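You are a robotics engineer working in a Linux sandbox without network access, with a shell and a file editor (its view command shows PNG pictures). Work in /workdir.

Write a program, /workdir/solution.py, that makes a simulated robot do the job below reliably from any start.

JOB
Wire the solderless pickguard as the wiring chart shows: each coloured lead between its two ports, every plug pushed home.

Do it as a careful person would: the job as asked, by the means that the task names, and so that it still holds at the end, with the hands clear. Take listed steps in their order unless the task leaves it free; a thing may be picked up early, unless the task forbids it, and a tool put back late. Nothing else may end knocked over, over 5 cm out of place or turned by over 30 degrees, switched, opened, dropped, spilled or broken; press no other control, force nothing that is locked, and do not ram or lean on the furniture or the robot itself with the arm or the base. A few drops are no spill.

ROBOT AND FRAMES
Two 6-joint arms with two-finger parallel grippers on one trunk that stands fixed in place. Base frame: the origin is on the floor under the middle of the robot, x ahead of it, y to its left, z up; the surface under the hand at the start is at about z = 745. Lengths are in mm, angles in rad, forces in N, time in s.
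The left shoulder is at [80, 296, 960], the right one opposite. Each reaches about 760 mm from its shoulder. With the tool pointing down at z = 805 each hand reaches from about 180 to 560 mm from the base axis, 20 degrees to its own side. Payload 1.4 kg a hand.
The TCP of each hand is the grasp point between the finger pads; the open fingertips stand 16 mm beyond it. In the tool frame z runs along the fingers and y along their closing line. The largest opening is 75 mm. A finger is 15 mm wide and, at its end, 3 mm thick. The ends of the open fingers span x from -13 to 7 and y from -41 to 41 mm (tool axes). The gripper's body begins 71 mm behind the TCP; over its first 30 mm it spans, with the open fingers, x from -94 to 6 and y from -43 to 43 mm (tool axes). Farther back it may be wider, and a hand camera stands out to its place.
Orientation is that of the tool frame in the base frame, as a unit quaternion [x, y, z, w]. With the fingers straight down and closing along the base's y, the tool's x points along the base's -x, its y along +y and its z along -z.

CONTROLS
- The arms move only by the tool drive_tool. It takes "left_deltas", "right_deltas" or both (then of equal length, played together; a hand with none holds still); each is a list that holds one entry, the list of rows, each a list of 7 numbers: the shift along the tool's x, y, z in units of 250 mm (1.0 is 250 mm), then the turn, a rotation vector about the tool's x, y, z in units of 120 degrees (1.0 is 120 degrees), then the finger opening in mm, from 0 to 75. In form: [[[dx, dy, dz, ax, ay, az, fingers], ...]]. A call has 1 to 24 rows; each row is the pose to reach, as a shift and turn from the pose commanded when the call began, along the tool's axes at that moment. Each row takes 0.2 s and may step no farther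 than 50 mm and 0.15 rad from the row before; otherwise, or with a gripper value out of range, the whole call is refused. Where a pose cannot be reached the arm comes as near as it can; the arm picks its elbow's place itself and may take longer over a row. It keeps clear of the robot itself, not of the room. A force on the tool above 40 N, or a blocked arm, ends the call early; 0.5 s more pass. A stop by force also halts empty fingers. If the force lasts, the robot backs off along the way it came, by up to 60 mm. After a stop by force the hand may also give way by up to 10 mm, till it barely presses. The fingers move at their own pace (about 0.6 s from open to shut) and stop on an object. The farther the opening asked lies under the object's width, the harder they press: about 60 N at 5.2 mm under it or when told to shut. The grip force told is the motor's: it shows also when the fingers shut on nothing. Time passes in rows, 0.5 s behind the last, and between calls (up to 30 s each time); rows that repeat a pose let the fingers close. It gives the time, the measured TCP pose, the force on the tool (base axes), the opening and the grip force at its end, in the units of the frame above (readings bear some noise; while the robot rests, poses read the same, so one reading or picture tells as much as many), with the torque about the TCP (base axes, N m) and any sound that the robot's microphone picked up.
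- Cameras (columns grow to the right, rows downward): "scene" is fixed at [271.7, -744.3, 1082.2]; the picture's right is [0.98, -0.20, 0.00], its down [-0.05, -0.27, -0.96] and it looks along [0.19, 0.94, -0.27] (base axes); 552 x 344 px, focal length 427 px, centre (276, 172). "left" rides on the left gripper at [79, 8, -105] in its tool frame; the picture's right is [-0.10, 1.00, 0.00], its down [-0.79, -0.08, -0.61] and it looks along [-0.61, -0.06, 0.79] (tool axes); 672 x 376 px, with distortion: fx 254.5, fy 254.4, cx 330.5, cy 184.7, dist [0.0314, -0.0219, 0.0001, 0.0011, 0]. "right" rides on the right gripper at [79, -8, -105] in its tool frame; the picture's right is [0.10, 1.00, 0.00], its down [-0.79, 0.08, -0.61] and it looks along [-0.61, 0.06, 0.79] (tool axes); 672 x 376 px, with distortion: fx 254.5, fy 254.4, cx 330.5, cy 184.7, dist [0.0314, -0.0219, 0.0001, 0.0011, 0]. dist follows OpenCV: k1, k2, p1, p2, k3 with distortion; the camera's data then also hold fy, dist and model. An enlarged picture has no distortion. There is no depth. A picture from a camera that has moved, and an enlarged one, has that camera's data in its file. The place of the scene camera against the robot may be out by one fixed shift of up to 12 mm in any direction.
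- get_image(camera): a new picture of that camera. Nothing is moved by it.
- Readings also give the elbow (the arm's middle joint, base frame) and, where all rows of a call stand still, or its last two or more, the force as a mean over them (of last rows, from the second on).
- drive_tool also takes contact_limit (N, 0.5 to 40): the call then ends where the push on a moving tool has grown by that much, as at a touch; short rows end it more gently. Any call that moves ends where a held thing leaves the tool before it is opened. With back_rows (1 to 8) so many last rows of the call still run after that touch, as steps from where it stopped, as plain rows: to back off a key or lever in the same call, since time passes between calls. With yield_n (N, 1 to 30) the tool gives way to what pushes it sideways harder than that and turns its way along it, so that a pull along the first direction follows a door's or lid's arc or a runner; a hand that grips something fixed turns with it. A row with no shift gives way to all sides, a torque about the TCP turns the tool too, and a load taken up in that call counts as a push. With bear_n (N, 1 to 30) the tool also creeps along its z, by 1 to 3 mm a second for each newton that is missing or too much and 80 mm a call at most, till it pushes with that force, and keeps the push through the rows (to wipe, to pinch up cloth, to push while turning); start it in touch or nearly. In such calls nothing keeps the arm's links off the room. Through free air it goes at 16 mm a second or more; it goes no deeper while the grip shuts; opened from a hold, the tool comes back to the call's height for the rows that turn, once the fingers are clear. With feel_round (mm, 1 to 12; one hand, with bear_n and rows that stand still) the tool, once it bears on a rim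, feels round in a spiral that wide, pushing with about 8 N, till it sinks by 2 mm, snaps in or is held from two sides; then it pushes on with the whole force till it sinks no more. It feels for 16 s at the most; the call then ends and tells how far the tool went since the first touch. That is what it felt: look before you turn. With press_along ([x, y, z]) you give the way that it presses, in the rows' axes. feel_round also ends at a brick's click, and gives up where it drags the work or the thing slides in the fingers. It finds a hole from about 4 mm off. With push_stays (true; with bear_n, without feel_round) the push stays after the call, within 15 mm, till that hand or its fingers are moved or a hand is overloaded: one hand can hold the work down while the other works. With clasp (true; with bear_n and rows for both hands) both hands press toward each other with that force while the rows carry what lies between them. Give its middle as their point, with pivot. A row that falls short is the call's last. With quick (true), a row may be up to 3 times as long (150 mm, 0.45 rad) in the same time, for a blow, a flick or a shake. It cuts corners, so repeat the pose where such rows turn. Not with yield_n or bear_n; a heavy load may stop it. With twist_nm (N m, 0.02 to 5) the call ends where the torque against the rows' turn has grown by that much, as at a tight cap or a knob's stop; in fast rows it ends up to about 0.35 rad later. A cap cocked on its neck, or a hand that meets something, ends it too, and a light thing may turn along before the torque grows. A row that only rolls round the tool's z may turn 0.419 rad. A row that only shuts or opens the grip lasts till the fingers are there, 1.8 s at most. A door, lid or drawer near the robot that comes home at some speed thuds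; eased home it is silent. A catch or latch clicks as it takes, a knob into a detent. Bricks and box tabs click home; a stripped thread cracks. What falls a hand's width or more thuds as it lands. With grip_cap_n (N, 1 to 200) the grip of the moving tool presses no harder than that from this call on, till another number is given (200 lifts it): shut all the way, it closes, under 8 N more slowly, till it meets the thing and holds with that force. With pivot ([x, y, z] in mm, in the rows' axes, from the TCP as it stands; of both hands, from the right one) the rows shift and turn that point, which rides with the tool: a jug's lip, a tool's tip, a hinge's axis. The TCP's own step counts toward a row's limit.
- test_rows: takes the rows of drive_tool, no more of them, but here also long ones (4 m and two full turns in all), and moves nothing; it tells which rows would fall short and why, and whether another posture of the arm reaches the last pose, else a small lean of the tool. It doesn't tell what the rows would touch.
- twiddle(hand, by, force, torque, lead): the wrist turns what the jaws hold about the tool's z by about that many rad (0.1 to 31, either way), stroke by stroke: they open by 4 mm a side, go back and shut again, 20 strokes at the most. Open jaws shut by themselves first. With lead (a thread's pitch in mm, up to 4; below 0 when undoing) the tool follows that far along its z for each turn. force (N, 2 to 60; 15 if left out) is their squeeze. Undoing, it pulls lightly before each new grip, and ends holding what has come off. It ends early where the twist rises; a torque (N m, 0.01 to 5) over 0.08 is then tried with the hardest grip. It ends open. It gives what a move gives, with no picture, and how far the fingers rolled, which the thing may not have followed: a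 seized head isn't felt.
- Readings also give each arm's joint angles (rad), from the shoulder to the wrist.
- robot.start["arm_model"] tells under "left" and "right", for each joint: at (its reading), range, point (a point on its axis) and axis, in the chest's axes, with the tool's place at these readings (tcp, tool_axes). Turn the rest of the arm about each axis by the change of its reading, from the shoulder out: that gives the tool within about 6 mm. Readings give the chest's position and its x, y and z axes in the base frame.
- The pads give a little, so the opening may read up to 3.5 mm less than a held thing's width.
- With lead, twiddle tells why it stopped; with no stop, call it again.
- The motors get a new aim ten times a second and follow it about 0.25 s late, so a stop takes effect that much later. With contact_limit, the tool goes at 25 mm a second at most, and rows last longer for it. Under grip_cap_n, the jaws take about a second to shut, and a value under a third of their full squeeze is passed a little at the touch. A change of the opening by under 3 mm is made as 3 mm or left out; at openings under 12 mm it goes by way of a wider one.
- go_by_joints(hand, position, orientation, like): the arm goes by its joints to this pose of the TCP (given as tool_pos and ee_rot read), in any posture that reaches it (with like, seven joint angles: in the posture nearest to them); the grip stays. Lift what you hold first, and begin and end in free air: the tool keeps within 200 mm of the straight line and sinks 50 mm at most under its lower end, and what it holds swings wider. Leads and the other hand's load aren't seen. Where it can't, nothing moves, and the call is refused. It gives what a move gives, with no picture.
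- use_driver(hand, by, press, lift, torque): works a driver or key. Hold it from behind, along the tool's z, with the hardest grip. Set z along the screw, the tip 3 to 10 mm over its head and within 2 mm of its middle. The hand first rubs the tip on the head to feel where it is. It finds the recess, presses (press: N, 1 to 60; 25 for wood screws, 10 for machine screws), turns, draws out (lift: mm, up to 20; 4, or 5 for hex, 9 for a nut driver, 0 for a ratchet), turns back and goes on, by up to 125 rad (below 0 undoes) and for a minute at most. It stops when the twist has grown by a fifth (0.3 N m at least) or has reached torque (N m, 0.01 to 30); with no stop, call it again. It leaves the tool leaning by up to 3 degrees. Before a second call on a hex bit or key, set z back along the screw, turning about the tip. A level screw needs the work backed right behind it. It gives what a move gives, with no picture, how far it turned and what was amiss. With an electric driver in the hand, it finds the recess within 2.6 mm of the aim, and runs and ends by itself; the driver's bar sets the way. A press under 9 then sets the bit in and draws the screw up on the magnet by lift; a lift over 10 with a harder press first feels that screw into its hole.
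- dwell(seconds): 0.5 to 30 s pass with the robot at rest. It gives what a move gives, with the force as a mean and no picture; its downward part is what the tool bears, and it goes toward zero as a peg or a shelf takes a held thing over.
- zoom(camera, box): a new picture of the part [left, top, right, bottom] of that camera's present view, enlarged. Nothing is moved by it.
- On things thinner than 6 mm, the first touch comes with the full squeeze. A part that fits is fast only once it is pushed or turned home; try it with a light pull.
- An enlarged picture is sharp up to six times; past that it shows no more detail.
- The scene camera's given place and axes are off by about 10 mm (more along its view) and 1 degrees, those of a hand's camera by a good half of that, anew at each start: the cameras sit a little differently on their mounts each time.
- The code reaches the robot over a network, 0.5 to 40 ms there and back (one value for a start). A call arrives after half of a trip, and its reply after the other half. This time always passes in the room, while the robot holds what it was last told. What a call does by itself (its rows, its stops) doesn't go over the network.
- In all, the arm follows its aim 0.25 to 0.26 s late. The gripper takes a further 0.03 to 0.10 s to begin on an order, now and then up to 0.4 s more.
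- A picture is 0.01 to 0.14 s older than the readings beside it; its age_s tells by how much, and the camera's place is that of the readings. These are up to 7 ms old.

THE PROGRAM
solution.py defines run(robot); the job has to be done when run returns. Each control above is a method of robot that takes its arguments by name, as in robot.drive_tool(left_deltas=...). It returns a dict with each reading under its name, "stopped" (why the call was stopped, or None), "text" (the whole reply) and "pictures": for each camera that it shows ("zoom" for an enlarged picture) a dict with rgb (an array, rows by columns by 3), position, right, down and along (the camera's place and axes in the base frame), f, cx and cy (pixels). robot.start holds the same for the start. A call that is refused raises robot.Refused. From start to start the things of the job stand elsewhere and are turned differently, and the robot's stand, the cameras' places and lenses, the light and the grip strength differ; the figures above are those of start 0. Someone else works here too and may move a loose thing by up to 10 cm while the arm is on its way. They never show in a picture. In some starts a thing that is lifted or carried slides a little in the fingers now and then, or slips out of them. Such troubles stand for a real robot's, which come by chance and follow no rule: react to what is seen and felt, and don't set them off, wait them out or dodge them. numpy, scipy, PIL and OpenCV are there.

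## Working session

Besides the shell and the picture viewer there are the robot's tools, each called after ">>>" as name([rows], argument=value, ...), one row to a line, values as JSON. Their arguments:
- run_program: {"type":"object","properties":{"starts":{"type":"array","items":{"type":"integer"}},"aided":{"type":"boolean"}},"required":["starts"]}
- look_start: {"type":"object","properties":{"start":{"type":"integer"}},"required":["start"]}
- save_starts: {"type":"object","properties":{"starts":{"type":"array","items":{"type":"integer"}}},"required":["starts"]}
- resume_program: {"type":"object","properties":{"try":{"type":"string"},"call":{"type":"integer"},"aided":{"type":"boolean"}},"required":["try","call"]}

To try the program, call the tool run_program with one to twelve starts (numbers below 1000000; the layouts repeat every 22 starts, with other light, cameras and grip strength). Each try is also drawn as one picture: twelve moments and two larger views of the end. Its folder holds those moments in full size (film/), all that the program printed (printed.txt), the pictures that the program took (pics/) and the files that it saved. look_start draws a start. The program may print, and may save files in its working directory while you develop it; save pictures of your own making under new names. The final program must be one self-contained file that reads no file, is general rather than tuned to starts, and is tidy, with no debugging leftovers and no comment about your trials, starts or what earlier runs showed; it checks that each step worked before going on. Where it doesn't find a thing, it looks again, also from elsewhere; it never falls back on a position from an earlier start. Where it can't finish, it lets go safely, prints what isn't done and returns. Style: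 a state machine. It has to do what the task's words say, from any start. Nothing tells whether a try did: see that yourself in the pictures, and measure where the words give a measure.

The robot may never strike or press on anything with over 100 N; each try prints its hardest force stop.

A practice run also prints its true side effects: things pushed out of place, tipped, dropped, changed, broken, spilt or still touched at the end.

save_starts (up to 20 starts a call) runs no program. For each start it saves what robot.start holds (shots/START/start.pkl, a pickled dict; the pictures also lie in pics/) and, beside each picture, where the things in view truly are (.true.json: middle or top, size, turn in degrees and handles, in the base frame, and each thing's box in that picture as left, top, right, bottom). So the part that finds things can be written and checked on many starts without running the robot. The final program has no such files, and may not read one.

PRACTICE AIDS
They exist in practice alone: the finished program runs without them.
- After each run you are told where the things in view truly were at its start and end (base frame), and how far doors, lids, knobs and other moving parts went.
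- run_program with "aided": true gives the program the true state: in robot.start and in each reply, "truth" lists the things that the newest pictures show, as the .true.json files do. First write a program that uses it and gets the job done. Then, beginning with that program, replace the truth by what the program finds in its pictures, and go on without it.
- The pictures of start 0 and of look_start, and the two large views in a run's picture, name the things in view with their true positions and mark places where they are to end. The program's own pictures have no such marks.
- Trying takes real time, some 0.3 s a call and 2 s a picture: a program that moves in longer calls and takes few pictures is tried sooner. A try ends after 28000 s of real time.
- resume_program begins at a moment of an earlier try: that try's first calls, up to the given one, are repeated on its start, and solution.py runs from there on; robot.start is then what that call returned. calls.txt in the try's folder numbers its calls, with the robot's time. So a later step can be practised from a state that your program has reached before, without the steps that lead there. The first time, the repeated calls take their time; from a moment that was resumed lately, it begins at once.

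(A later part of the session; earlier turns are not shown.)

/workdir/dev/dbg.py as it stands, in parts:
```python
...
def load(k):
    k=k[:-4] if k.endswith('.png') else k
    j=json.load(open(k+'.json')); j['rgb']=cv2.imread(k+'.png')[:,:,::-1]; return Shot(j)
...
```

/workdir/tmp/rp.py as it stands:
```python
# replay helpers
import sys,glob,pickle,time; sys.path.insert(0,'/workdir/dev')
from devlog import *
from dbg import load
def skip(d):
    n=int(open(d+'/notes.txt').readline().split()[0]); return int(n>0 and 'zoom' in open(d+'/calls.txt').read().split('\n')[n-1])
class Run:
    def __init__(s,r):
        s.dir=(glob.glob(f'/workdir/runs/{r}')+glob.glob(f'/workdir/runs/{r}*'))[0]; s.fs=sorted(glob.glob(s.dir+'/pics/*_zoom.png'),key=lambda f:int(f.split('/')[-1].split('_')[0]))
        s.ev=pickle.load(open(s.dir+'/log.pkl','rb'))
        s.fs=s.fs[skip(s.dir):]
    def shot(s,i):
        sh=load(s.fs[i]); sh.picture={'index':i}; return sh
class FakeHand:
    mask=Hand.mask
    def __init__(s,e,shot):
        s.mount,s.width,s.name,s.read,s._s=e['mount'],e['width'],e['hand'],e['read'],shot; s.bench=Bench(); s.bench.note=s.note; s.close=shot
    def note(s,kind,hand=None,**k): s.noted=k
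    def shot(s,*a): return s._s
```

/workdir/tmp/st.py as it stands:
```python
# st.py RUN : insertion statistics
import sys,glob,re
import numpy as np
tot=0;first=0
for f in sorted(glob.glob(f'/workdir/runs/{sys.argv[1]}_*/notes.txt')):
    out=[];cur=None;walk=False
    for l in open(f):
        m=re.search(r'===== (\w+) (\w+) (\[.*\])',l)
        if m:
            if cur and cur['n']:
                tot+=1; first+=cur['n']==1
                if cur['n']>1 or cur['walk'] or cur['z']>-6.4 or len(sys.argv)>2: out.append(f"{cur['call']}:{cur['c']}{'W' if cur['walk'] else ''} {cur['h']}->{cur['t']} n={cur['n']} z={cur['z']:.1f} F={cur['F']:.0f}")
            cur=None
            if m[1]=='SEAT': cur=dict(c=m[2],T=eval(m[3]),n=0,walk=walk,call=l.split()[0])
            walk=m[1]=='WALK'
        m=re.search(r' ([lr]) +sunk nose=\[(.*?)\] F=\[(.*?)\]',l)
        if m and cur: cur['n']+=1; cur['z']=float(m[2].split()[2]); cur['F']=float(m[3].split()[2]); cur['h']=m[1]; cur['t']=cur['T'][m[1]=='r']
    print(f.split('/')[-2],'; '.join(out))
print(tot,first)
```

```bash
cd /workdir; cat tmp/s.sh; for s in 26 21 31 37 27 17 14; do echo "== $s"; grep -n "TROUBLE\|=====" runs/031_start$s/notes.txt | awk '{printf "%s ", $0; print ""}' | grep -B3 -A1 TROUBLE | cut -c1-170 | head -24; done; python tmp/st.py 031
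```

```text
# s.sh run_start from to : notes between call numbers
awk -v a=$2 -v b=$3 '$1>=a && $1<=b' /workdir/runs/$1/notes.txt | grep -v "drive \[.stops so far[^,]*,[^,]*\] None" | cut -c1-${4:-190}
== 26
219:289 t359.9 ===== TAKE orange ['SELECTOR M', 'BRIDGE'] real 854 cpu 30 
229:304 t372.8 ===== LIFT orange ['SELECTOR M', 'BRIDGE'] real 890 cpu 32 
230:306 t377.1 ===== CATCH orange ['SELECTOR M', 'BRIDGE'] real 901 cpu 32 
232:309 t385.0 !!!!! TROUBLE the orange plug hangs out of reach 
234:310 t385.0 ===== RECOVER orange ['SELECTOR M', 'BRIDGE'] real 935 cpu 37 
235:315 t398.4 ===== LIFT orange ['SELECTOR M', 'BRIDGE'] real 952 cpu 37 
236:315 t398.4 ===== CATCH orange ['SELECTOR M', 'BRIDGE'] real 952 cpu 37 
238:318 t403.0 !!!!! TROUBLE the orange plug hangs out of reach 
240:319 t403.0 ===== RECOVER orange ['SELECTOR M', 'BRIDGE'] real 981 cpu 43 
241:324 t417.9 ===== LIFT orange ['SELECTOR M', 'BRIDGE'] real 997 cpu 43 
242:324 t417.9 ===== CATCH orange ['SELECTOR M', 'BRIDGE'] real 997 cpu 43 
245:330 t431.9 !!!!! TROUBLE the orange plug hangs out of reach 
247:331 t431.9 ===== RECOVER orange ['SELECTOR M', 'BRIDGE'] real 1038 cpu 52 
248:336 t446.5 ===== LIFT orange ['SELECTOR M', 'BRIDGE'] real 1049 cpu 52 
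249:336 t446.5 ===== CATCH orange ['SELECTOR M', 'BRIDGE'] real 1049 cpu 52 
251:340 t456.6 !!!!! TROUBLE the orange plug hangs out of reach 
253:341 t456.6 ===== RECOVER orange ['SELECTOR M', 'BRIDGE'] real 1081 cpu 55 
254:346 t468.5 ===== LIFT orange ['SELECTOR M', 'BRIDGE'] real 1097 cpu 55 
255:346 t468.5 ===== CATCH orange ['SELECTOR M', 'BRIDGE'] real 1097 cpu 55 
257:349 t472.9 !!!!! TROUBLE the orange plug hangs out of reach 
259:350 t472.9 ===== RECOVER orange ['SELECTOR M', 'BRIDGE'] real 1116 cpu 58 
260:355 t484.9 ===== LIFT orange ['SELECTOR M', 'BRIDGE'] real 1133 cpu 58 
261:355 t484.9 ===== CATCH orange ['SELECTOR M', 'BRIDGE'] real 1133 cpu 58 
264:361 t499.2 !!!!! TROUBLE the orange plug hangs out of reach 
== 21
192:267 t353.7 ===== LOWER purple ['VOLUME TONE', 'JACK SIG'] real 784 cpu 34 
196:272 t358.6 ===== SEAT purple ['VOLUME TONE', 'JACK SIG'] real 803 cpu 34 
208:287 t378.2 ===== SEAT purple ['VOLUME TONE', 'JACK SIG'] real 851 cpu 35 
217:301 t398.7 !!!!! TROUBLE stopped in row 2 (left hand): the force on the tool passed its limit at 40 N (the readings are from after the stop); the commanded pose is no
219:302 t398.7 ===== RECOVER purple ['VOLUME TONE', 'JACK SIG'] real 895 cpu 36 
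== 31
161:228 t290.2 ===== CATCH purple ['VOLUME OUT', 'JACK SIG'] real 653 cpu 26 
168:242 t316.2 ===== LOWER purple ['VOLUME OUT', 'JACK SIG'] real 712 cpu 32 
172:247 t320.9 ===== SEAT purple ['VOLUME OUT', 'JACK SIG'] real 728 cpu 33 
183:263 t340.2 !!!!! TROUBLE stopped in row 3 (left hand): the force on the tool passed its limit at 40 N (the readings are from after the stop); the commanded pose is no
185:264 t340.2 ===== RECOVER purple ['VOLUME OUT', 'JACK SIG'] real 777 cpu 33 
186:266 t342.5 ===== LOWER purple ['VOLUME OUT', 'JACK SIG'] real 781 cpu 33 
191:271 t345.4 ===== SEAT purple ['VOLUME OUT', 'JACK SIG'] real 795 cpu 34 
199:284 t363.5 !!!!! TROUBLE stopped in row 3 (left hand): the force on the tool passed its limit at 40 N (the readings are from after the stop); the commanded pose is no
201:285 t363.5 ===== RECOVER purple ['VOLUME OUT', 'JACK SIG'] real 835 cpu 34 
--
365:532 t681.4 ===== LOWER yellow ['SELECTOR M', 'MIDDLE'] real 1486 cpu 64 
369:537 t686.4 ===== SEAT yellow ['SELECTOR M', 'MIDDLE'] real 1499 cpu 64 
383:556 t707.8 ===== SEAT yellow ['SELECTOR M', 'MIDDLE'] real 1540 cpu 65 
392:568 t727.8 !!!!! TROUBLE stopped in row 2 (left hand): the force on the tool passed its limit at 40 N (the readings are from after the stop); the commanded pose is no
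394:569 t727.8 ===== RECOVER yellow ['SELECTOR M', 'MIDDLE'] real 1579 cpu 66 
== 37
371:513 t674.6 ===== CATCH blue ['SELECTOR OUT', 'VOLUME IN'] real 1520 cpu 67 
377:525 t697.4 ===== LOWER blue ['SELECTOR OUT', 'VOLUME IN'] real 1561 cpu 73 
381:530 t702.8 ===== SEAT blue ['SELECTOR OUT', 'VOLUME IN'] real 1576 cpu 74 
389:540 t716.9 !!!!! TROUBLE stopped in row 2 (left hand): the force on the tool passed its limit at 40 N (the readings are from after the stop); the commanded pose is no
391:541 t716.9 ===== RECOVER blue ['SELECTOR OUT', 'VOLUME IN'] real 1602 cpu 74 
== 27
184:249 t329.2 ===== LOWER purple ['VOLUME IN', 'JACK SIG'] real 756 cpu 32 
188:254 t334.2 ===== SEAT purple ['VOLUME IN', 'JACK SIG'] real 774 cpu 32 
200:269 t352.4 ===== SEAT purple ['VOLUME IN', 'JACK SIG'] real 823 cpu 33 
221:301 t388.5 !!!!! TROUBLE stopped in row 2 (left hand): the force on the tool passed its limit at 40 N (the readings are from after the stop); the commanded pose is no
223:302 t388.5 ===== RECOVER purple ['VOLUME IN', 'JACK SIG'] real 910 cpu 35 
== 17
20:21 t15.7 ===== LIFT black ['JACK 9V', 'BATTERY'] real 36 cpu 2 
21:23 t21.5 ===== CATCH black ['JACK 9V', 'BATTERY'] real 48 cpu 2 
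27:35 t44.7 ===== LOWER black ['JACK 9V', 'BATTERY'] real 99 cpu 8 
31:40 t49.5 !!!!! TROUBLE the left camera does not recognise the board 
33:41 t49.5 ===== RECOVER black ['BATTERY', 'JACK 9V'] real 119 cpu 9 
34:43 t52.5 ===== LOWER black ['BATTERY', 'JACK 9V'] real 123 cpu 9 
38:48 t56.0 !!!!! TROUBLE the left camera does not recognise the board 
40:49 t56.0 ===== RECOVER black ['BATTERY', 'JACK 9V'] real 140 cpu 11 
41:51 t59.0 ===== LOWER black ['BATTERY', 'JACK 9V'] real 143 cpu 11 
45:56 t62.1 ===== SEAT black ['BATTERY', 'JACK 9V'] real 156 cpu 13 
51:62 t68.3 !!!!! TROUBLE the left hand cannot reach where it is to go 
53:63 t68.3 ===== RECOVER black ['BATTERY', 'JACK 9V'] real 175 cpu 14 
54:65 t70.6 ===== LOWER black ['BATTERY', 'JACK 9V'] real 178 cpu 14 
56:67 t72.3 !!!!! TROUBLE the left camera does not recognise the board 
58:68 t72.3 ===== RECOVER black ['JACK 9V', 'BATTERY'] real 189 cpu 15 
== 14
031_start14 97:blackW r->BATTERY n=1 z=-7.2 F=6; 126:blackW r->JACK 9V n=1 z=-7.7 F=8; 227:orangeW r->BASS n=1 z=-8.1 F=14; 329:purpleW r->VOLUME OUT n=1 z=-7.6 F=10; 396:green r->TREBLE IN n=1 z=-5.7 F=13; 462:white l->SELECTOR N n=2 z=-6.9 F=6
031_start17 
031_start21 85:blackW r->BATTERY n=1 z=-5.5 F=6; 113:blackW r->JACK 9V n=2 z=-6.8 F=11; 224:orangeW r->BASS n=1 z=-8.0 F=19; 338:purpleW r->VOLUME OUT n=1 z=-7.8 F=10; 386:green l->VOLUME TONE n=2 z=-6.8 F=4; 601:red l->SELECTOR B n=1 z=-6.4 F=6
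031_start23 89:blackW r->JACK 9V n=1 z=-6.6 F=9; 142:orange l->TREBLE OUT n=2 z=-6.1 F=6
031_start24 97:whiteW l->SELECTOR N n=1 z=-7.6 F=10
031_start25 89:whiteW l->SELECTOR N n=1 z=-7.8 F=11; 186:yellowW l->SELECTOR M n=1 z=-7.7 F=9; 347:blackW r->JACK 9V n=2 z=-7.0 F=8
031_start26 92:blackW r->BATTERY n=1 z=-7.4 F=6; 125:blackW r->JACK 9V n=1 z=-7.4 F=8; 174:orange r->BRIDGE n=1 z=-6.4 F=7; 219:orangeW r->TREBLE OUT n=2 z=-7.1 F=11; 260:orangeW r->BASS n=2 z=-3.6 F=24
031_start27 83:blackW r->BATTERY n=1 z=-7.3 F=9; 111:blackW r->JACK 9V n=1 z=-6.9 F=15; 204:orangeW r->BASS n=1 z=-7.5 F=18; 269:purple l->VOLUME IN n=1 z=-0.3 F=1; 306:purple l->VOLUME IN n=6 z=-6.3 F=4; 403:purpleW r->VOLUME OUT n=1 z=-7.3 F=8; 455:green l->VOLUME TONE n=2 z=-7.2 F=4; 612:yellow l->SELECTOR M n=2 z=-6.9 F=6
031_start31 46:black r->BATTERY n=2 z=-6.3 F=6; 72:black l->VOLUME OUT n=2 z=-8.1 F=5; 116:blackW r->JACK 9V n=1 z=-7.3 F=7; 165:orange l->TREBLE OUT n=2 z=-6.9 F=5; 321:purple r->JACK SIG n=2 z=-7.0 F=4; 473:white r->SELECTOR N n=2 z=-7.0 F=4; 688:blue l->SELECTOR OUT n=3 z=-6.7 F=9
031_start32 85:whiteW l->SELECTOR N n=1 z=-7.4 F=9; 180:yellowW l->SELECTOR M n=1 z=-7.6 F=9; 342:blackW r->JACK 9V n=1 z=-7.6 F=10; 590:blue l->SELECTOR OUT n=1 z=-5.6 F=11
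031_start37 90:blackW r->JACK 9V n=1 z=-7.4 F=15; 279:green r->TREBLE IN n=3 z=-7.1 F=20; 358:white l->SELECTOR N n=1 z=-6.1 F=13; 548:blue l->SELECTOR OUT n=2 z=-7.0 F=8
031_start41 91:whiteW l->SELECTOR N n=1 z=-7.5 F=15; 152:yellow r->VOLUME IN n=1 z=-6.2 F=6; 181:yellowW l->SELECTOR M n=1 z=-7.3 F=13
209 191
```

```bash
cd /workdir/tmp; ./s.sh 031_start26 130 310 200; cat mo.py | head -50
```

```text
132 t165.3 r   fix [  22.04 -133.05   92.75] jump [-0.1   1.72  0.9 ] 0.2 deg share 0.88 1301 [56, 57] w 10.7
132 t165.3 r     held [ 3.39  0.   20.93] lean 12.7 a -0.1 t -0.5 score 3.36 [57]
132 t165.3 r      line miss=[1.71 0.83 7.51] F=[-0.1  0.5  0.9]
135 t167.5 r   fix [  20.14 -132.99   87.16] jump [-0.13  0.07 -0.2 ] 0.2 deg share 0.86 1303 [58, 59] w 10.7
135 t167.5 r     held [ 3.16  0.   20.9 ] lean 11.7 a -0.1 t -1.0 score 3.50 [59]
135 t167.5 r      line miss=[-0.21  1.02  1.97] F=[0.7 0.  0.8]
136 t169.9 r      line miss=[0.04 0.33 2.68]
138 t175.2 r drive ['heard: snap'] None F [-1.3  0.9 15.4] w 10.7
139 t176.3 r      push depth=19 force=19.3 snapped=True
142 t177.2 r   fix [  20.83 -134.24   77.91] jump [0.46 0.12 1.21] 0.2 deg share 0.88 1147 [60, 61] w 10.7
142 t177.2 r     held [ 3.32  0.   20.94] lean 12.2 a 0.1 t 0.5 score 3.12 [61]
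142 t177.2 r      sunk nose=[-0.05 -0.22 -7.37] F=[-4.1 -0.7  7.7]
144 t180.1 ===== CHOOSE black ['SELECTOR M', 'JACK 9V'] real 396 cpu 16
144 t180.1 ===== TAKE orange ['SELECTOR M', 'BRIDGE'] real 396 cpu 16
146 t182.0 r   fix [ -80.12 -202.97  138.26] jump [ 0.41 -0.35  0.04] 0.1 deg share 0.88 1685 [62] w 23.7
149 t183.5 r   fix [ -82.59 -203.51   54.49] jump [-0.21  0.83  0.14] 0.2 deg share 0.85 1146 [63, 64] w 23.7
149 t183.5 r     standing ('orange', 1, 'rack -80 -205') [ -81.53 -205.24   14.43] up [ 0.49 -0.  ] yaw 0 share 0.80 179 [64]
151 t186.0 r   fix [ -83.19 -205.23   35.41] jump [0.63 0.02 0.17] 0.1 deg share 0.84 914 [65] w 23.7
155 t188.8 r   fix [ -82.18 -205.8    44.  ] jump [-0.31 -0.01 -0.66] 0.2 deg share 0.83 1023 [66, 67] w 10.7
155 t188.8 r     held [ 1.63  0.   19.71] lean 11.1 a -1.3 t -1.0 score 3.22 [67]
155 t188.8 ===== LIFT orange ['SELECTOR M', 'BRIDGE'] real 414 cpu 17
157 t194.5 ===== CATCH orange ['SELECTOR M', 'BRIDGE'] real 425 cpu 17
160 t202.4 l     loose  [ 24.38   2.91 452.55] up [-42.34  38.55] yaw 180 share 0.89 222 [68] merit 1.32 off 3 deg [ 3.79 -1.95  2.33]
162 t206.8 l     loose  [ 25.52   5.98 451.62] up [-42.51  38.35] yaw -176 share 0.84 227 [69] merit 1.27 off 1 deg [ 2.91  0.06 -1.75]
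164 t208.6 l     loose  [ 25.47   6.27 450.77] up [-42.5   38.32] yaw 176 share 0.84 245 [70] merit 1.24 off 1 deg [ 0.07 -0.34 -0.83]
166 t211.2 l     loose  [ 25.11   6.2  451.  ] up [-42.35  38.49] yaw 174 share 0.86 246 [71] merit 1.25 off 0 deg [-0.26  0.35  0.07]
168 t213.4 l     held [ 3.15  0.   20.58] lean 12.1 a -0.0 t 0.0 score 3.55 [72]
169 t216.6 ===== LOWER orange ['SELECTOR M', 'BRIDGE'] real 476 cpu 22
171 t220.1 l   fix [ 19.61  85.64 158.8 ] jump [-0.22 -0.29  0.56] 0.2 deg share 0.90 1068 [73] w 10.7
172 t220.1 r   fix [ 18.17 -31.53 152.15] jump [0.03 0.08 0.22] 0.1 deg share 0.88 1358 [74] w 10.7
174 t221.5 r   fix [ 17.65 -26.82 101.81] jump [ 0.03 -0.87  0.67] 0.2 deg share 0.90 1405 [75] w 10.7
174 t221.5 ===== SEAT orange ['SELECTOR M', 'BRIDGE'] real 494 cpu 23
176 t222.8 r   fix [ 18.43 -26.33  93.54] jump [ 0.57 -1.02 -0.37] 0.2 deg share 0.90 1405 [76] w 10.7
179 t225.1 r   fix [ 17.04 -23.78  87.96] jump [-0.77  2.15 -0.34] 0.3 deg share 0.85 1486 [77, 78] w 10.7
179 t225.1 r     held [ 1.63  0.   19.71] lean 11.1 a -0.0 t 0.0 score 3.35 [78]
179 t225.1 r      line miss=[-0.77  2.16  4.2 ] F=[ 1.5  0.6 -0.1]
180 t227.3 r      line miss=[0.08 0.65 4.11]
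181 t229.5 r      line miss=[ 0.15 -0.9   3.61]
183 t234.5 r drive ['heard: snap'] None F [ 0.  -0.2 14.5] w 10.7
184 t235.5 r      push depth=19 force=20.3 snapped=True
187 t236.4 r   fix [ 17.19 -26.29  77.44] jump [ 0.44 -0.04  1.27] 0.1 deg share 0.87 1371 [79, 80] w 10.7
187 t236.4 r     held [ 1.86  0.   19.73] lean 12.1 a 0.1 t 1.0 score 3.03 [80]
187 t236.4 r      sunk nose=[-1.04 -0.12 -6.38] F=[-3.3 -0.4  7.3]
189 t239.4 ===== SEAT orange ['SELECTOR M', 'BRIDGE'] real 537 cpu 23
191 t241.9 l   fix [ 18.3   89.64 120.81] jump [-0.18  0.05 -0.9 ] 0.1 deg share 0.86 1131 [81] w 10.7
193 t244.7 l   fix [-37.1   69.93  96.43] jump [0.85 0.96 0.43] 0.3 deg share 0.84 1358 [82] w 10.7
196 t246.8 l   fix [-39.25  71.56  87.21] jump [-0.85 -1.01 -0.74] 0.2 deg share 0.81 1446 [83, 84] w 10.7
196 t246.8 l     held [ 3.15  0.   20.58] lean 12.1 a -0.0 t 0.0 score 3.56 [84]
196 t246.8 l      line miss=[-1.02  0.72  2.33] F=[ 0.7 -0.8  0.8]
197 t249.3 l      line miss=[ 1.05 -0.76  4.77]
198 t251.4 l      line miss=[ 0.28 -0.71  3.02]
200 t256.7 l drive ['heard: snap'] None F [-1.6  0.2  6.8] w 10.7
202 t258.5 l      push depth=23 force=20.0 snapped=True
205 t259.7 l   fix [-38.2   71.3   77.75] jump [0.13 0.02 0.9 ] 0.1 deg share 0.79 1335 [85, 86] w 10.7
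205 t259.7 l     held [ 3.31  0.   20.62] lean 12.6 a 0.1 t 0.5 score 3.22 [86]
205 t259.7 l      sunk nose=[-0.09 -0.01 -7.2 ] F=[-1.3  0.9  3.5]
207 t262.6 ===== CHOOSE orange ['SELECTOR M', 'BRIDGE'] real 581 cpu 24
207 t262.6 ===== WALK orange ['SELECTOR M', 'BRIDGE'] real 581 cpu 24
210 t268.5 r   fix [-37.87  74.71 138.25] jump [-0.13  0.13  0.19] 0.2 deg share 0.87 1596 [87] w 23.7
213 t269.6 r   fix [-38.38  70.28  97.94] jump [0.14 0.15 0.13] 0.1 deg share 0.81 1627 [88, 89] w 23.7
213 t269.6 r     standing ('orange', 1, 'SELECTOR M') [-37.02  71.11  56.84] up [ 0.11 -0.15] yaw 1 share 0.80 179 [89]
215 t272.1 r   fix [-39.37  70.45  78.6 ] jump [-0.24 -0.14 -0.56] 0.1 deg share 0.83 1364 [90] w 23.7
217 t275.4 r drive ['heard: pop'] None F [-0.6  1.3 -0.6] w 10.7
219 t275.4 r   fix [-38.69  70.28  91.42] jump [ 0.09  0.16 -0.86] 0.2 deg share 0.81 1637 [91, 92] w 10.7
219 t275.4 r     held [ 2.56  0.   21.96] lean 12.9 a 0.4 t 1.0 score 3.52 [92]
219 t275.4 ===== SEAT orange ['SELECTOR M', 'TREBLE OUT'] real 612 cpu 25
220 t275.4 r   fix [-38.8   70.34  91.33] jump [-0.11  0.07 -0.09] 0.1 deg share 0.84 1463 [93] w 10.7
223 t283.8 r   fix [ -58.91 -107.09   94.44] jump [ 0.07  0.81 -0.36] 0.1 deg share 0.89 1647 [94] w 10.7
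226 t285.9 r   fix [ -57.82 -108.49   89.77] jump [0.18 0.02 0.57] 0.0 deg share 0.87 1778 [95, 96] w 10.7
226 t285.9 r     held [ 2.79  0.   21.98] lean 13.9 a 0.1 t 1.0 score 3.26 [96]
226 t285.9 r      line miss=[1.4  0.66 3.64] F=[0.5 0.  0.4]
227 t288.4 r      line miss=[-0.39  0.43  3.73]
228 t290.5 r      line miss=[-0.08 -1.3   3.48]
230 t295.8 r      push depth=15 force=29.3 snapped=False
233 t296.9 r   fix [ -58.62 -109.65   85.18] jump [ 0.13 -0.34  0.53] 0.0 deg share 0.86 1744 [97, 98] w 10.7
233 t296.9 r     held [ 2.18  0.   21.9 ] lean 11.4 a -0.3 t -2.5 score 3.23 [98]
233 t296.9 r      sunk nose=[ 1.95 -0.63 -0.68] F=[-3.  -1.5  4.5]
237 t300.3 r   fix [ -58.28 -108.85   88.94] jump [-0.3   0.37 -0.5 ] 0.2 deg share 0.85 1787 [99, 100] w 10.7
237 t300.3 r     held [ 2.41 -0.02 21.49] lean 11.4 a -0.0 t 0.0 score 3.29 [100]
237 t300.3 r      line miss=[ 0.63 -0.01  3.31] F=[-2.1 -0.7  1.1]
238 t304.7 r drive ['heard: snap'] None F [-1.5 -0.7  7.1] w 10.7
240 t307.0 r      push depth=19 force=22.2 snapped=True
243 t307.9 r   fix [ -58.86 -109.28   78.6 ] jump [ 0.27 -0.49  0.88] 0.3 deg share 0.86 1653 [101, 102] w 10.7
243 t307.9 r     held [ 2.64 -0.02 21.51] lean 12.4 a 0.1 t 1.0 score 2.85 [102]
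243 t307.9 r      sunk nose=[-0.4  -0.24 -7.12] F=[-2.5 -0.5 10.7]
245 t310.9 ===== CHOOSE orange ['SELECTOR M', 'TREBLE OUT'] real 702 cpu 27
245 t310.9 ===== WALK orange ['SELECTOR M', 'TREBLE OUT'] real 702 cpu 27
247 t312.7 r   fix [ 16.91 -27.31 140.57] jump [ 0.24 -0.89  0.44] 0.1 deg share 0.89 1293 [103] w 23.7
250 t313.8 r   fix [ 19.   -25.72  97.34] jump [-0.1   0.72  0.17] 0.1 deg share 0.89 1466 [104, 105] w 23.7
250 t313.8 r     standing ('orange', 1, 'BRIDGE') [ 19.99 -26.11  56.5 ] up [ 0.36 -0.12] yaw 0 share 0.61 179 [105]
252 t316.3 r   fix [ 19.17 -27.52  79.21] jump [ 0.02  0.03 -0.1 ] 0.2 deg share 0.88 1358 [106] w 23.7
254 t318.4 r   fix [ 18.26 -25.91  75.66] jump [ 0.22 -0.07 -0.19] 0.1 deg share 0.87 1356 [107] w 23.7
256 t320.7 r   fix [ 17.32 -25.13  78.12] jump [-0.37 -0.28  0.2 ] 0.1 deg share 0.87 1371 [108] w 23.7
258 t324.0 r drive ['heard: pop'] None F [ 1.5  0.4 -0.7] w 10.7
260 t324.0 r   fix [ 17.34 -26.59  88.68] jump [ 0.3  -0.19 -1.49] 0.2 deg share 0.86 1459 [109, 110] w 10.7
260 t324.0 r     held [ 0.82  0.   21.36] lean 12.0 a -0.1 t 0.5 score 3.38 [110]
260 t324.0 ===== SEAT orange ['SELECTOR M', 'BASS'] real 742 cpu 28
261 t324.0 r   fix [ 17.11 -26.68  89.83] jump [-0.22 -0.09  1.14] 0.0 deg share 0.89 1400 [111] w 10.7
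264 t334.8 r   fix [-105.95 -122.54   92.97] jump [ 0.67 -0.86 -0.47] 0.1 deg share 0.88 1570 [112] w 10.7
267 t336.9 r   fix [-104.47 -121.46   90.07] jump [-0.37  1.65  0.4 ] 0.2 deg share 0.83 1713 [113, 114] w 10.7
267 t336.9 r     held [ 0.97  0.   21.4 ] lean 12.5 a 0.1 t 0.5 score 2.86 [114]
267 t336.9 r      line miss=[0.08 1.4  4.85] F=[ 0.2 -0.3  1.1]
268 t339.2 r      line miss=[0.18 0.46 3.14]
269 t341.3 r      line miss=[-0.35  0.49  2.38]
270 t345.4 r      push depth=11 force=25.7 snapped=False
273 t346.4 r   fix [-102.92 -122.95   83.73] jump [ 0.43 -0.66  0.73] 0.1 deg share 0.83 1631 [115, 116] w 10.7
273 t346.4 r     held [ 1.04  0.   21.31] lean 13.5 a -0.1 t 1.0 score 2.87 [116]
273 t346.4 r      sunk nose=[ 1.72  0.31 -1.37] F=[ 0.3  1.4 10.1]
277 t349.9 r   fix [-105.6  -123.55   86.45] jump [-0.25  0.31 -0.6 ] 0.1 deg share 0.83 1632 [117, 118] w 10.7
277 t349.9 r     held [ 1.66 -0.05 20.54] lean 14.0 a 0.1 t 0.5 score 2.94 [118]
277 t349.9 r      line miss=[-1.61 -0.77  1.98] F=[ 0.2 -0.2  0.3]
278 t354.4 r drive ['heard: snap'] None F [-1.  -0.1 18.4] w 10.7
278 t354.4 r      push depth=11 force=18.1 snapped=True
279 t355.1 r drive ['heard: pop'] None F [-2.  -0.2 23.7] w 10.7
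281 t355.1 r   fix [-105.1  -123.86   78.29] jump [ 1.14 -0.02  3.21] 0.5 deg share 0.82 1493 [119, 120] w 10.7
281 t355.1 r     held [-0.32 -0.05 18.39] lean 13.5 a -2.8 t -0.5 score 1.95 [120]
281 t355.1 r      sunk nose=[ 0.7  -0.78 -3.58] F=[-2.  -0.2 23.7]
283 t358.1 ===== CHOOSE orange ['SELECTOR M', 'BASS'] real 844 cpu 30
283 t358.1 ===== PRESS orange ['SELECTOR M', 'BASS'] real 844 cpu 30
286 t358.9 r   fix [-103.9  -122.87   93.8 ] jump [-1.33 -0.52 -3.3 ] 0.3 deg share 0.84 1650 [121, 122] w 24.1
286 t358.9 r     standing ('orange', 1, 'BASS') [-101.02 -122.3    58.92] up [0.01 0.57] yaw -1 share 0.21 179 [122]
289 t359.9 r   fix [-109.29 -123.91  108.88] jump [ 0.26 -0.28 -0.24] 0.3 deg share 0.84 1783 [123, 124] w 24.1
289 t359.9 r     standing ('orange', 1, 'BASS') [-101.01 -122.34   59.71] up [0.01 0.5 ] yaw -1 share 0.22 179 [124]
289 t359.9 ===== CHOOSE orange ['SELECTOR M', 'BASS'] real 854 cpu 30
289 t359.9 ===== TAKE orange ['SELECTOR M', 'BRIDGE'] real 854 cpu 30
291 t361.5 r   fix [ -57.1  -108.56  140.21] jump [ 0.13 -1.16  0.18] 0.3 deg share 0.88 1676 [125] w 24.1
294 t362.6 r   fix [ -58.   -108.2    97.85] jump [-0.3   1.42  0.45] 0.3 deg share 0.84 1831 [126, 127] w 24.1
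294 t362.6 r     standing ('orange', 1, 'TREBLE OUT') [ -57.86 -109.8    58.94] up [-0.16 -2.24] yaw -9 share 0.59 179 [127]
296 t365.1 r   fix [ -58.99 -109.88   81.46] jump [ 0.2  -0.11 -0.33] 0.2 deg share 0.88 1604 [128] w 24.1
298 t367.2 r   fix [ -59.49 -110.39   78.74] jump [-0.25  0.2   0.1 ] 0.1 deg share 0.87 1580 [129] w 24.1
300 t369.5 r   fix [ -59.87 -110.07   79.55] jump [ 0.01 -0.09  0.06] 0.1 deg share 0.87 1585 [130] w 24.1
302 t372.8 r drive ['heard: pop'] None F [ 0.2  0.  -0.8] w 10.7
304 t372.8 r   fix [ -60.26 -110.15   93.26] jump [-0.25  0.17 -1.04] 0.1 deg share 0.84 1815 [131, 132] w 10.7
304 t372.8 r     held [ 2.58  0.   20.38] lean 12.0 a 0.4 t 0.0 score 3.14 [132]
304 t372.8 ===== LIFT orange ['SELECTOR M', 'BRIDGE'] real 890 cpu 32
306 t377.1 ===== CATCH orange ['SELECTOR M', 'BRIDGE'] real 901 cpu 32
309 t385.0 l     loose  [ 30.54 -17.24 508.32] up [-35.62  29.12] yaw 5 share 0.63 198 [133] merit 0.93 off 151 deg [-0.84 24.11 53.12]
309 t385.0 !!!!! TROUBLE the orange plug hangs out of reach
310 t385.0 SCENE 134
310 t385.0 ===== RECOVER orange ['SELECTOR M', 'BRIDGE'] real 935 cpu 37
# mo.py cols scale overlay(0/1) run:idx[,idx..] ...   crop centre option via env CROP=x0,y0,x1,y1
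import os
from rp import *
cols=int(sys.argv[1]); sc=float(sys.argv[2]); ov=int(sys.argv[3]); ims=[]
crop=[int(v) for v in os.environ.get('CROP','0,0,672,378').split(',')]
for a in sys.argv[4:]:
    r,ii=a.split(':'); R=Run(r if '_' in r else os.environ.get('RUN','024')+'_start'+r)
    for i in map(int,ii.split(',')):
        s=R.shot(i); k=sc*672/s.width; im=cv2.resize(s.rgb[:,:,::-1],(int(672*sc),int(378*sc)),interpolation=cv2.INTER_CUBIC if k>1 else cv2.INTER_AREA)
        g=float(os.environ.get('GAMMA',1)); im=(255*(im/255.)**g).astype(np.uint8)
        for e in R.ev if ov else []:
            if i in e.get('pics',[]) and 'camera' in e:
                fn={'standing':standing_plug,'loose':loose_plug}.get(e['kind'])
                if e['kind'] in('fix','lost') and ov>1:
                    b=Bench(); b.plugs=[Plug(*p) for p in e['plugs']]; fn=b.edges
                if fn:
                    t=Trace(s,fn(e['camera'][:3,3]),e['camera'])
                    for p in t.pixels[::2]: cv2.circle(im,tuple((p*k+(k-1)/2).round().astype(int)),1,(0,255,0) if e['kind'] in('fix','lost') else (255,0,255),-1)
        x0,y0,x1,y1=[int(v*sc) for v in crop]; im=im[y0:y1,x0:x1].copy()
        cv2.putText(im,f'{r[-7:]}:{i}',(5,18),0,.55,(0,255,255),2); ims.append(im)
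while len(ims)%cols: ims.append(ims[0]*0)
cv2.imwrite('/workdir/tmp/m.png',np.vstack([np.hstack(ims[k:k+cols]) for k in range(0,len(ims),cols)]))
```

```bash
cd /workdir/tmp; RUN=031 GAMMA=.8 python mo.py 3 0.9 0 26:109,111,112,113,114,116,118,120,122,124,125,127
```

```text
(no output)
```

View /workdir/tmp/m.png

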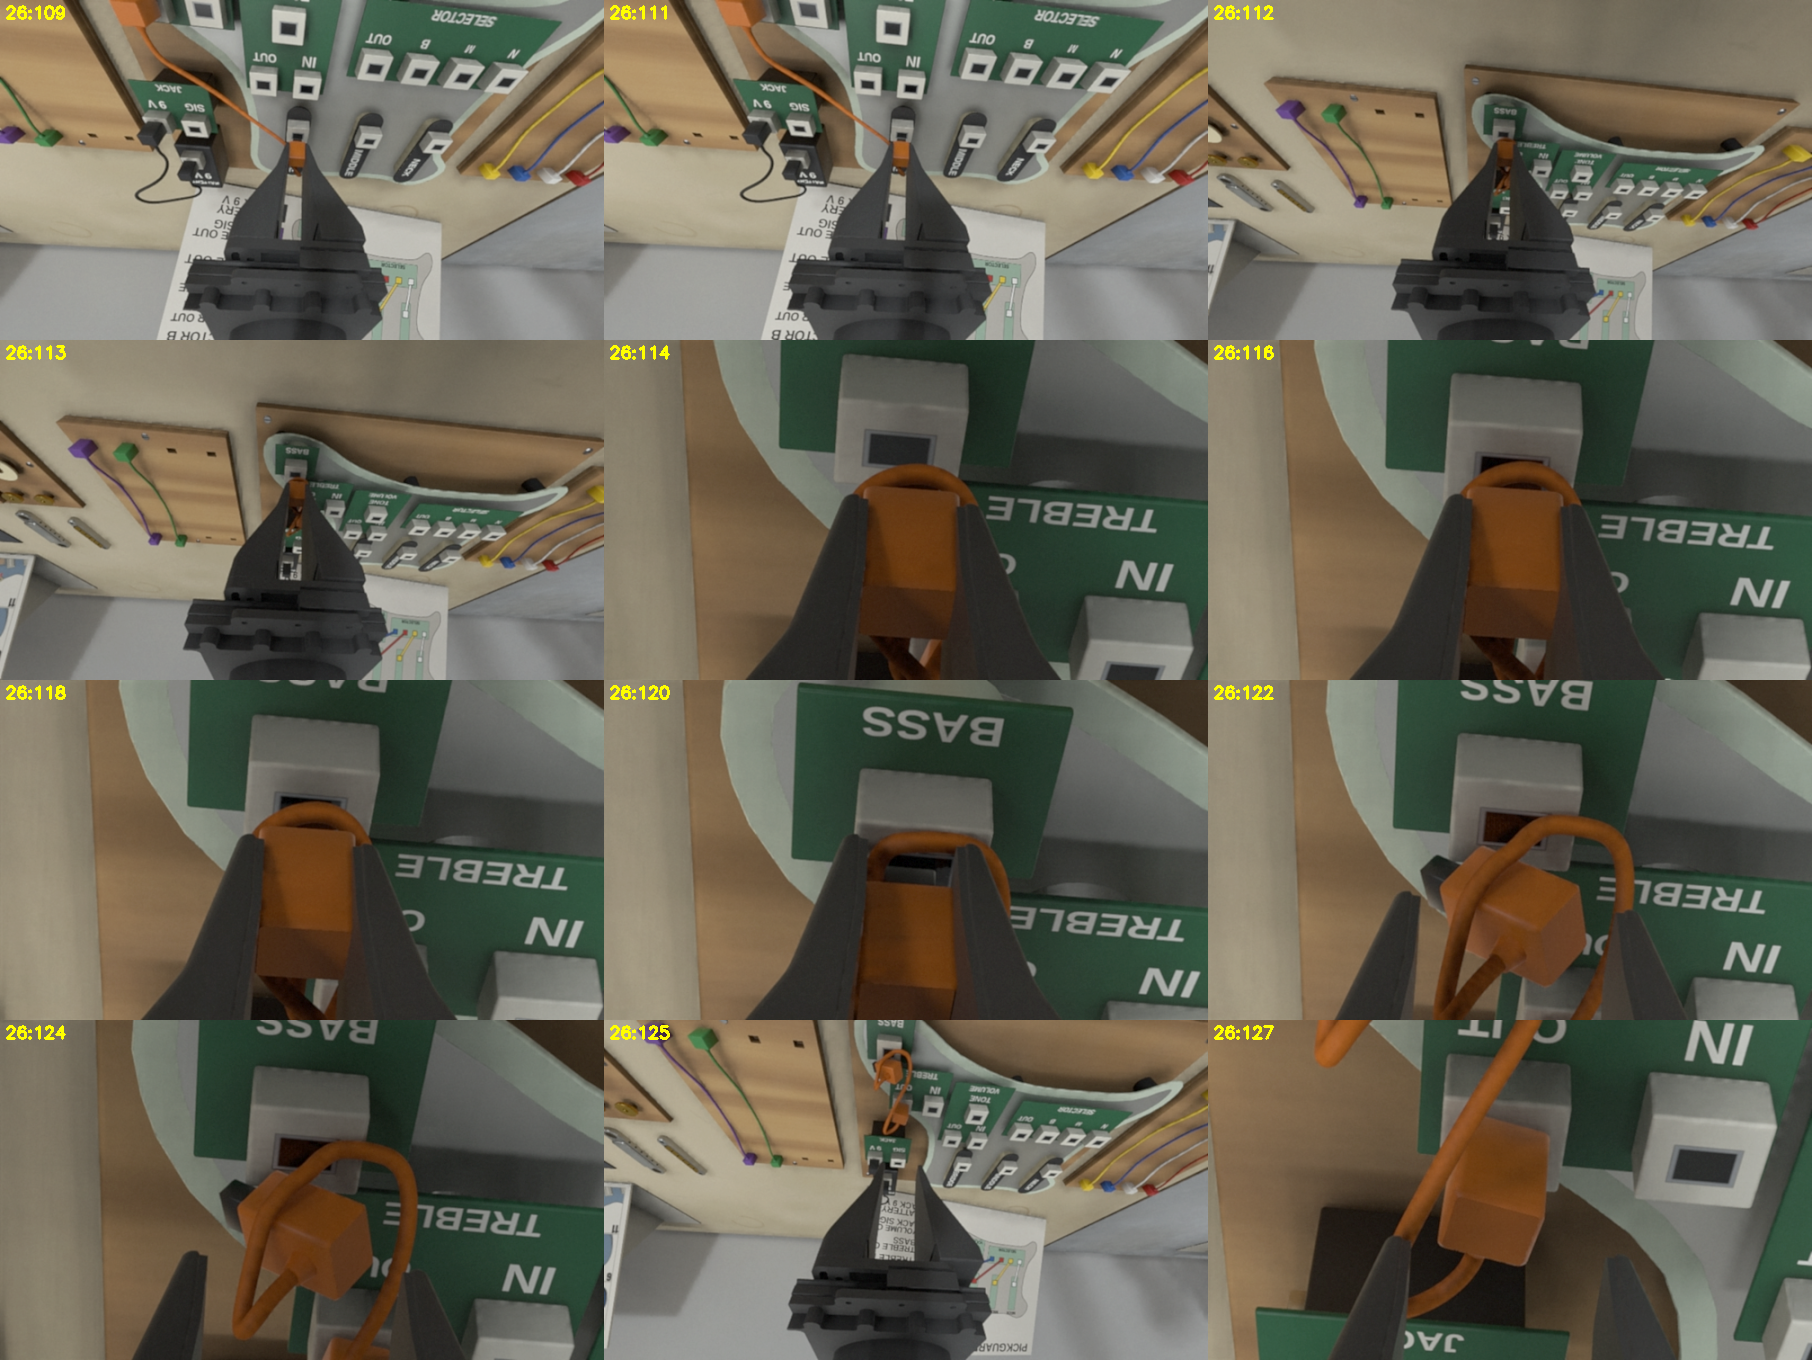

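```bash
cd /workdir/tmp; ./s.sh 031_start14 372 440 170; echo; ./s.sh 031_start17 35 90 170
```

```text
373 t490.0 l     held [ 4.74  0.   20.34] lean 20.4 a 0.3 t -1.0 score 3.39 [155]
374 t493.3 ===== LOWER green ['VOLUME TONE', 'TREBLE IN'] real 1063 cpu 46
376 t496.7 r   fix [ -55.07 -149.55  156.6 ] jump [-0.   -0.18  0.35] 0.2 deg share 0.83 1692 [156] w 10.8
377 t496.7 l   fix [-51.44 -33.26 152.86] jump [ 1.07  0.77 -0.06] 0.2 deg share 0.85 1481 [157] w 10.6
379 t498.2 l   fix [-56.52 -38.17 102.17] jump [ 0.6   0.55 -0.16] 0.2 deg share 0.79 1398 [158] w 10.6
379 t498.2 ===== SEAT green ['VOLUME TONE', 'TREBLE IN'] real 1079 cpu 46
381 t499.5 l   fix [-57.54 -37.38  93.48] jump [-0.21 -0.19 -0.67] 0.2 deg share 0.77 1356 [159] w 10.6
384 t501.6 l   fix [-57.34 -37.34  88.08] jump [-1.2  -1.13  0.34] 0.1 deg share 0.71 1437 [160, 161] w 10.6
384 t501.6 l     held [ 4.87  0.   20.29] lean 21.4 a -0.0 t 1.0 score 3.17 [161]
384 t501.6 l      line miss=[-1.84  0.78  3.28] F=[ 0.9 -0.9  0.3]
385 t504.1 l      line miss=[ 0.27 -0.56  3.79]
386 t506.2 l      line miss=[ 1.4  -1.28  5.08]
390 t513.6 l drive ['heard: snap'] None F [-4.   2.  15.5] w 10.6
391 t514.5 l      push depth=27 force=18.7 snapped=True
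394 t515.9 l   fix [-55.21 -38.17  76.85] jump [0.83 0.47 0.88] 0.1 deg share 0.71 1263 [162, 163] w 10.6
394 t515.9 l     held [ 4.81  0.   20.31] lean 20.9 a -0.0 t -0.5 score 2.15 [163]
394 t515.9 l      sunk nose=[ 0.95 -0.22 -7.9 ] F=[-3.2  3.7  1.9]
396 t518.6 ===== SEAT green ['VOLUME TONE', 'TREBLE IN'] real 1128 cpu 47
398 t522.0 r   fix [ -56.65 -151.03  122.01] jump [ 0.33 -0.02 -0.14] 0.2 deg share 0.81 1611 [164] w 10.8
400 t524.9 r   fix [-58.07 -81.39  93.55] jump [ 0.38 -0.97  0.27] 0.2 deg share 0.84 1499 [165] w 10.8
403 t527.0 r   fix [-60.15 -79.98  86.86] jump [-0.53  1.42 -0.02] 0.2 deg share 0.80 1581 [166, 167] w 10.8
403 t527.0 r     held [ 2.21  0.   19.64] lean 12.5 a 0.1 t 1.0 score 3.22 [167]
403 t527.0 r      line miss=[-1.65  0.8   3.07] F=[-0.8 -0.3 -0.2]
404 t529.4 r      line miss=[0.35 0.19 4.04]
405 t531.6 r      line miss=[0.71 0.04 4.11]
406 t535.7 r drive ['heard: snap'] None F [-2.7 -1.  13.3] w 10.8
407 t536.7 r      push depth=15 force=19.2 snapped=True
410 t537.4 r   fix [-60.08 -81.42  77.95] jump [0.2  0.38 1.07] 0.2 deg share 0.80 1485 [168, 169] w 10.8
410 t537.4 r     held [ 2.12  0.   19.58] lean 12.5 a -0.1 t 0.0 score 3.37 [169]
410 t537.4 r      sunk nose=[-0.95 -0.26 -5.73] F=[-2.3 -0.6 13.3]
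412 t541.2 ===== CHOOSE green ['VOLUME TONE', 'TREBLE IN'] real 1190 cpu 48
412 t541.2 ===== TAKE white ['SELECTOR N', 'NECK'] real 1190 cpu 48
415 t545.6 l   fix [-83.99 280.3  141.94] jump [-0.41  0.16  0.14] 0.3 deg share 0.86 993 [170] w 23.6
418 t547.2 l   fix [-82.88 279.7   58.16] jump [ 0.03 -0.51  0.81] 0.1 deg share 0.79 625 [171, 172] w 23.6
418 t547.2 l     standing ('white', 1, 'rack -80 +281') [-80.54 281.06  14.4 ] up [ 0.53 -0.16] yaw -0 share 0.87 162 [172]
420 t549.6 l   fix [-82.71 280.73  33.14] jump [-0.03  0.29  0.14] 0.1 deg share 0.71 468 [173] w 23.6
422 t551.9 l   fix [-80.34 281.36  36.91] jump [ 0.23 -0.36 -0.07] 0.1 deg share 0.73 484 [174] w 23.6
424 t554.0 l   fix [-82.78 280.86  36.15] jump [-0.19  0.42  0.07] 0.1 deg share 0.72 478 [175] w 23.6
428 t556.9 l   fix [-80.71 281.67  44.34] jump [-0.16  0.01 -0.4 ] 0.1 deg share 0.73 564 [176, 177] w 10.8
428 t556.9 l     held [ 2.4   0.   21.12] lean 11.1 a -0.4 t -1.0 score 3.26 [177]
428 t556.9 ===== LIFT white ['SELECTOR N', 'NECK'] real 1217 cpu 49
430 t562.7 ===== CATCH white ['SELECTOR N', 'NECK'] real 1230 cpu 49
433 t571.1 r     loose  [ 12.72 166.78 447.75] up [-39.17 -41.72] yaw -153 share 0.86 232 [178] merit 0.98 off 3 deg [-2.62 -0.84 -3.38]
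435 t575.5 r     loose  [ 14.78 165.31 446.66] up [-38.89 -41.97] yaw -156 share 0.80 245 [179] merit 0.98 off 0 deg [-2.36 -0.98 -1.03]
437 t577.4 r     loose  [ 15.08 167.1  447.79] up [-38.04 -42.77] yaw -174 share 0.67 244 [180] merit 0.86 off 2 deg [ 0.92 -0.81  1.76]
439 t579.6 r     held [ 6.51  0.   21.01] lean 23.9 a -0.0 t -1.0 score 2.80 [181]
440 t582.8 ===== LOWER white ['SELECTOR N', 'NECK'] real 1273 cpu 53

35 t44.7 ===== LOWER black ['JACK 9V', 'BATTERY'] real 99 cpu 8
37 t48.0 r   fix [  62.64 -235.85  158.84] jump [ 0.49 -1.22  2.05] 0.6 deg share 0.93 858 [17] w 10.8
38 t48.0 l   fix [  67.25 -112.24  151.67] jump [ 4.8   3.71 -1.51] 1.1 deg share 0.93 387 [18] w 10.8
40 t49.5 l lost [ -67.25 -104.89  167.27] share 0.43 666 [19]
40 t49.5 !!!!! TROUBLE the left camera does not recognise the board
41 t49.5 SCENE 20
41 t49.5 ===== RECOVER black ['BATTERY', 'JACK 9V'] real 119 cpu 9
43 t52.5 ===== LOWER black ['BATTERY', 'JACK 9V'] real 123 cpu 9
45 t53.9 r   fix [  62.97 -235.02  154.28] jump [ 0.36 -1.69 -0.51] 0.2 deg share 0.91 874 [21] w 10.8
46 t53.9 l   fix [  62.18 -123.1   159.3 ] jump [ 3.11 -8.36 11.37] 2.2 deg share 0.95 391 [22] w 10.8
48 t56.0 l lost [ -73.91 -100.17  143.72] share 0.35 611 [23]
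48 t56.0 !!!!! TROUBLE the left camera does not recognise the board
49 t56.0 SCENE 24
49 t56.0 ===== RECOVER black ['BATTERY', 'JACK 9V'] real 140 cpu 11
51 t59.0 ===== LOWER black ['BATTERY', 'JACK 9V'] real 143 cpu 11
53 t60.2 r   fix [  62.99 -232.77  154.07] jump [-0.01  0.1   0.1 ] 0.1 deg share 0.93 886 [25] w 10.8
54 t60.2 l   fix [  55.39 -107.89  137.47] jump [ -4.53   6.34 -11.59] 2.1 deg share 0.91 614 [26] w 10.8
56 t62.1 l   fix [  55.43 -110.97   88.34] jump [ -7.22  11.34 -15.27] 3.0 deg share 0.87 613 [27] w 10.8
56 t62.1 ===== SEAT black ['BATTERY', 'JACK 9V'] real 156 cpu 13
58 t64.4 l   fix [  61.81 -118.98   99.73] jump [ 4.48 -4.47 11.91] 2.8 deg share 0.88 627 [28] w 10.8
61 t67.4 l   fix [  54.6  -116.79   82.95] jump [-4.36  1.22 -0.3 ] 0.3 deg share 0.81 650 [29, 30] w 10.8
61 t67.4 l     held [ 4.97  0.   18.98] lean 23.7 a 0.3 t -1.0 score 3.49 [30]
61 t67.4 l      line miss=[-5.84  3.57 -0.47] F=[-1.4  1.5  1. ]
62 t68.3 l drive ["left hand out of reach, approached as far as the arm can: row 1 (row 1: the arm can't take that pose from this posture; short by 6.0 mm and 0.0 rad)"] 
62 t68.3 !!!!! TROUBLE the left hand cannot reach where it is to go
63 t68.3 SCENE 31
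63 t68.3 ===== RECOVER black ['BATTERY', 'JACK 9V'] real 175 cpu 14
65 t70.6 ===== LOWER black ['BATTERY', 'JACK 9V'] real 178 cpu 14
67 t72.3 l lost [-35.73 -14.2  232.14] share 0.23 350 [32]
67 t72.3 !!!!! TROUBLE the left camera does not recognise the board
68 t72.3 SCENE 33
68 t72.3 ===== RECOVER black ['JACK 9V', 'BATTERY'] real 189 cpu 15
70 t75.4 ===== LOWER black ['JACK 9V', 'BATTERY'] real 193 cpu 15
72 t76.2 l   fix [ 56.88  -4.5  150.93] jump [-4.42  2.1  -5.41] 1.3 deg share 0.92 647 [34] w 10.8
73 t76.2 r   fix [  62.83 -124.12  153.36] jump [-0.51  0.54 -0.05] 0.2 deg share 0.92 917 [35] w 10.8
75 t77.5 r   fix [  62.33 -121.51  102.66] jump [ 0.59 -1.71 -0.43] 0.2 deg share 0.93 705 [36] w 10.8
75 t77.5 ===== SEAT black ['JACK 9V', 'BATTERY'] real 204 cpu 16
77 t78.8 r   fix [  62.96 -120.84   95.21] jump [ 0.43 -0.44 -0.16] 0.1 deg share 0.92 666 [37] w 10.8
80 t80.8 r   fix [  61.33 -118.99   89.36] jump [-0.92  1.63  0.24] 0.2 deg share 0.85 762 [38, 39] w 10.8
80 t80.8 r     held [ 2.99  0.   21.4 ] lean 11.6 a 0.1 t 0.0 score 3.52 [39]
80 t80.8 r      line miss=[-1.2   0.76  3.7 ] F=[-0.9 -0.5  1.5]
81 t83.2 r      line miss=[1.19 0.57 4.13]
82 t85.3 r      line miss=[ 0.87 -0.04  4.43]
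84 t90.3 r drive ['heard: snap'] None F [-1.7 -1.  14.1] w 10.8
85 t91.4 r      push depth=19 force=21.1 snapped=True
88 t92.3 r   fix [  63.01 -120.25   77.9 ] jump [ 0.15 -0.07  0.93] 0.2 deg share 0.85 709 [40, 41] w 10.8
88 t92.3 r     held [ 3.29  0.   21.41] lean 13.1 a 0.1 t 1.5 score 3.14 [41]
88 t92.3 r      sunk nose=[ 0.05 -0.   -7.82] F=[-1.2 -1.2  7.8]
90 t96.0 ===== SEAT black ['JACK 9V', 'BATTERY'] real 250 cpu 16
```

```bash
cd /workdir/tmp; RUN=031 GAMMA=.8 python mo.py 3 0.9 2 17:18,19,20,22,23,24,26,27,28; python - <<'E'
import pickle,numpy as np
np.set_printoptions(precision=2,suppress=True,linewidth=200)
for e in pickle.load(open('/workdir/runs/031_start17/log.pkl','rb')):
    if 35<=e['n']<=75 and e.get('hand')=='left' and e['kind'] in('fix','lost'): print(e['n'],e['kind'],e['joints'],e['read'][:3,3],e['pose'][:3,3])
E
sed -n 36,50p /workdir/runs/031_start17/calls.txt | cut -c1-200
```

```text
38 fix [0.84 0.88 0.93 0.82 1.74 0.87] [ 434.2 -129.5  901.7] [  62.45 -115.95  153.18]
40 lost [0.9  1.21 0.46 1.11 1.85 0.89] [ 429.1 -142.   852.4] [  62.61 -124.18  104.41]
46 fix [0.85 0.89 0.92 0.85 1.72 0.89] [ 425.9 -132.1  897.8] [  59.07 -114.74  147.92]
48 lost [0.89 1.19 0.55 1.08 1.85 0.89] [ 426.1 -134.   836.5] [  62.22 -123.42  101.31]
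54 fix [0.85 0.89 0.95 0.85 1.73 0.89] [ 423.9 -123.7  887.5] [  59.91 -114.23  149.05]
56 fix [0.9  1.19 0.5  1.1  1.86 0.89] [ 430.  -138.6  849.5] [  62.65 -122.31  103.61]
58 fix [0.9  1.24 0.41 1.13 1.86 0.89] [ 432.2 -142.6  849.9] [  57.33 -114.51   87.82]
61 fix [0.9  1.32 0.3  1.19 1.87 0.9 ] [ 429.9 -142.3  833.4] [  58.95 -118.01   83.25]
67 lost [0.6  0.43 1.74 0.33 1.42 0.78] [424.8 -18.2 905.5] [ 61.68  -6.66 158.9 ]
72 fix [0.6  0.43 1.75 0.32 1.42 0.78] [424.4 -18.1 903. ] [ 61.29  -6.6  156.34]
36 48.0 s drive_tool
37 48.0 s zoom
38 48.1 s zoom
39 49.5 s drive_tool
40 49.5 s zoom
41 50.3 s zoom
42 51.4 s drive_tool
43 52.5 s drive_tool
44 53.9 s drive_tool
45 53.9 s zoom
46 54.0 s zoom
47 56.0 s drive_tool
48 56.0 s zoom
49 56.8 s zoom
50 57.9 s drive_toolTraceback (most recent call last):
  File "/workdir/tmp/mo.py", line 15, in <module>
    b=Bench(); b.plugs=[Plug(*p) for p in e['plugs']]; fn=b.edges
                        ~~~~^^^^
  File "/workdir/dev/bench.py", line 13, in __init__
    self.row, self.proud, self.presses = HOLES[hole][1], False, 0
                                         ~~~~~^^^^^^
KeyError: None
```

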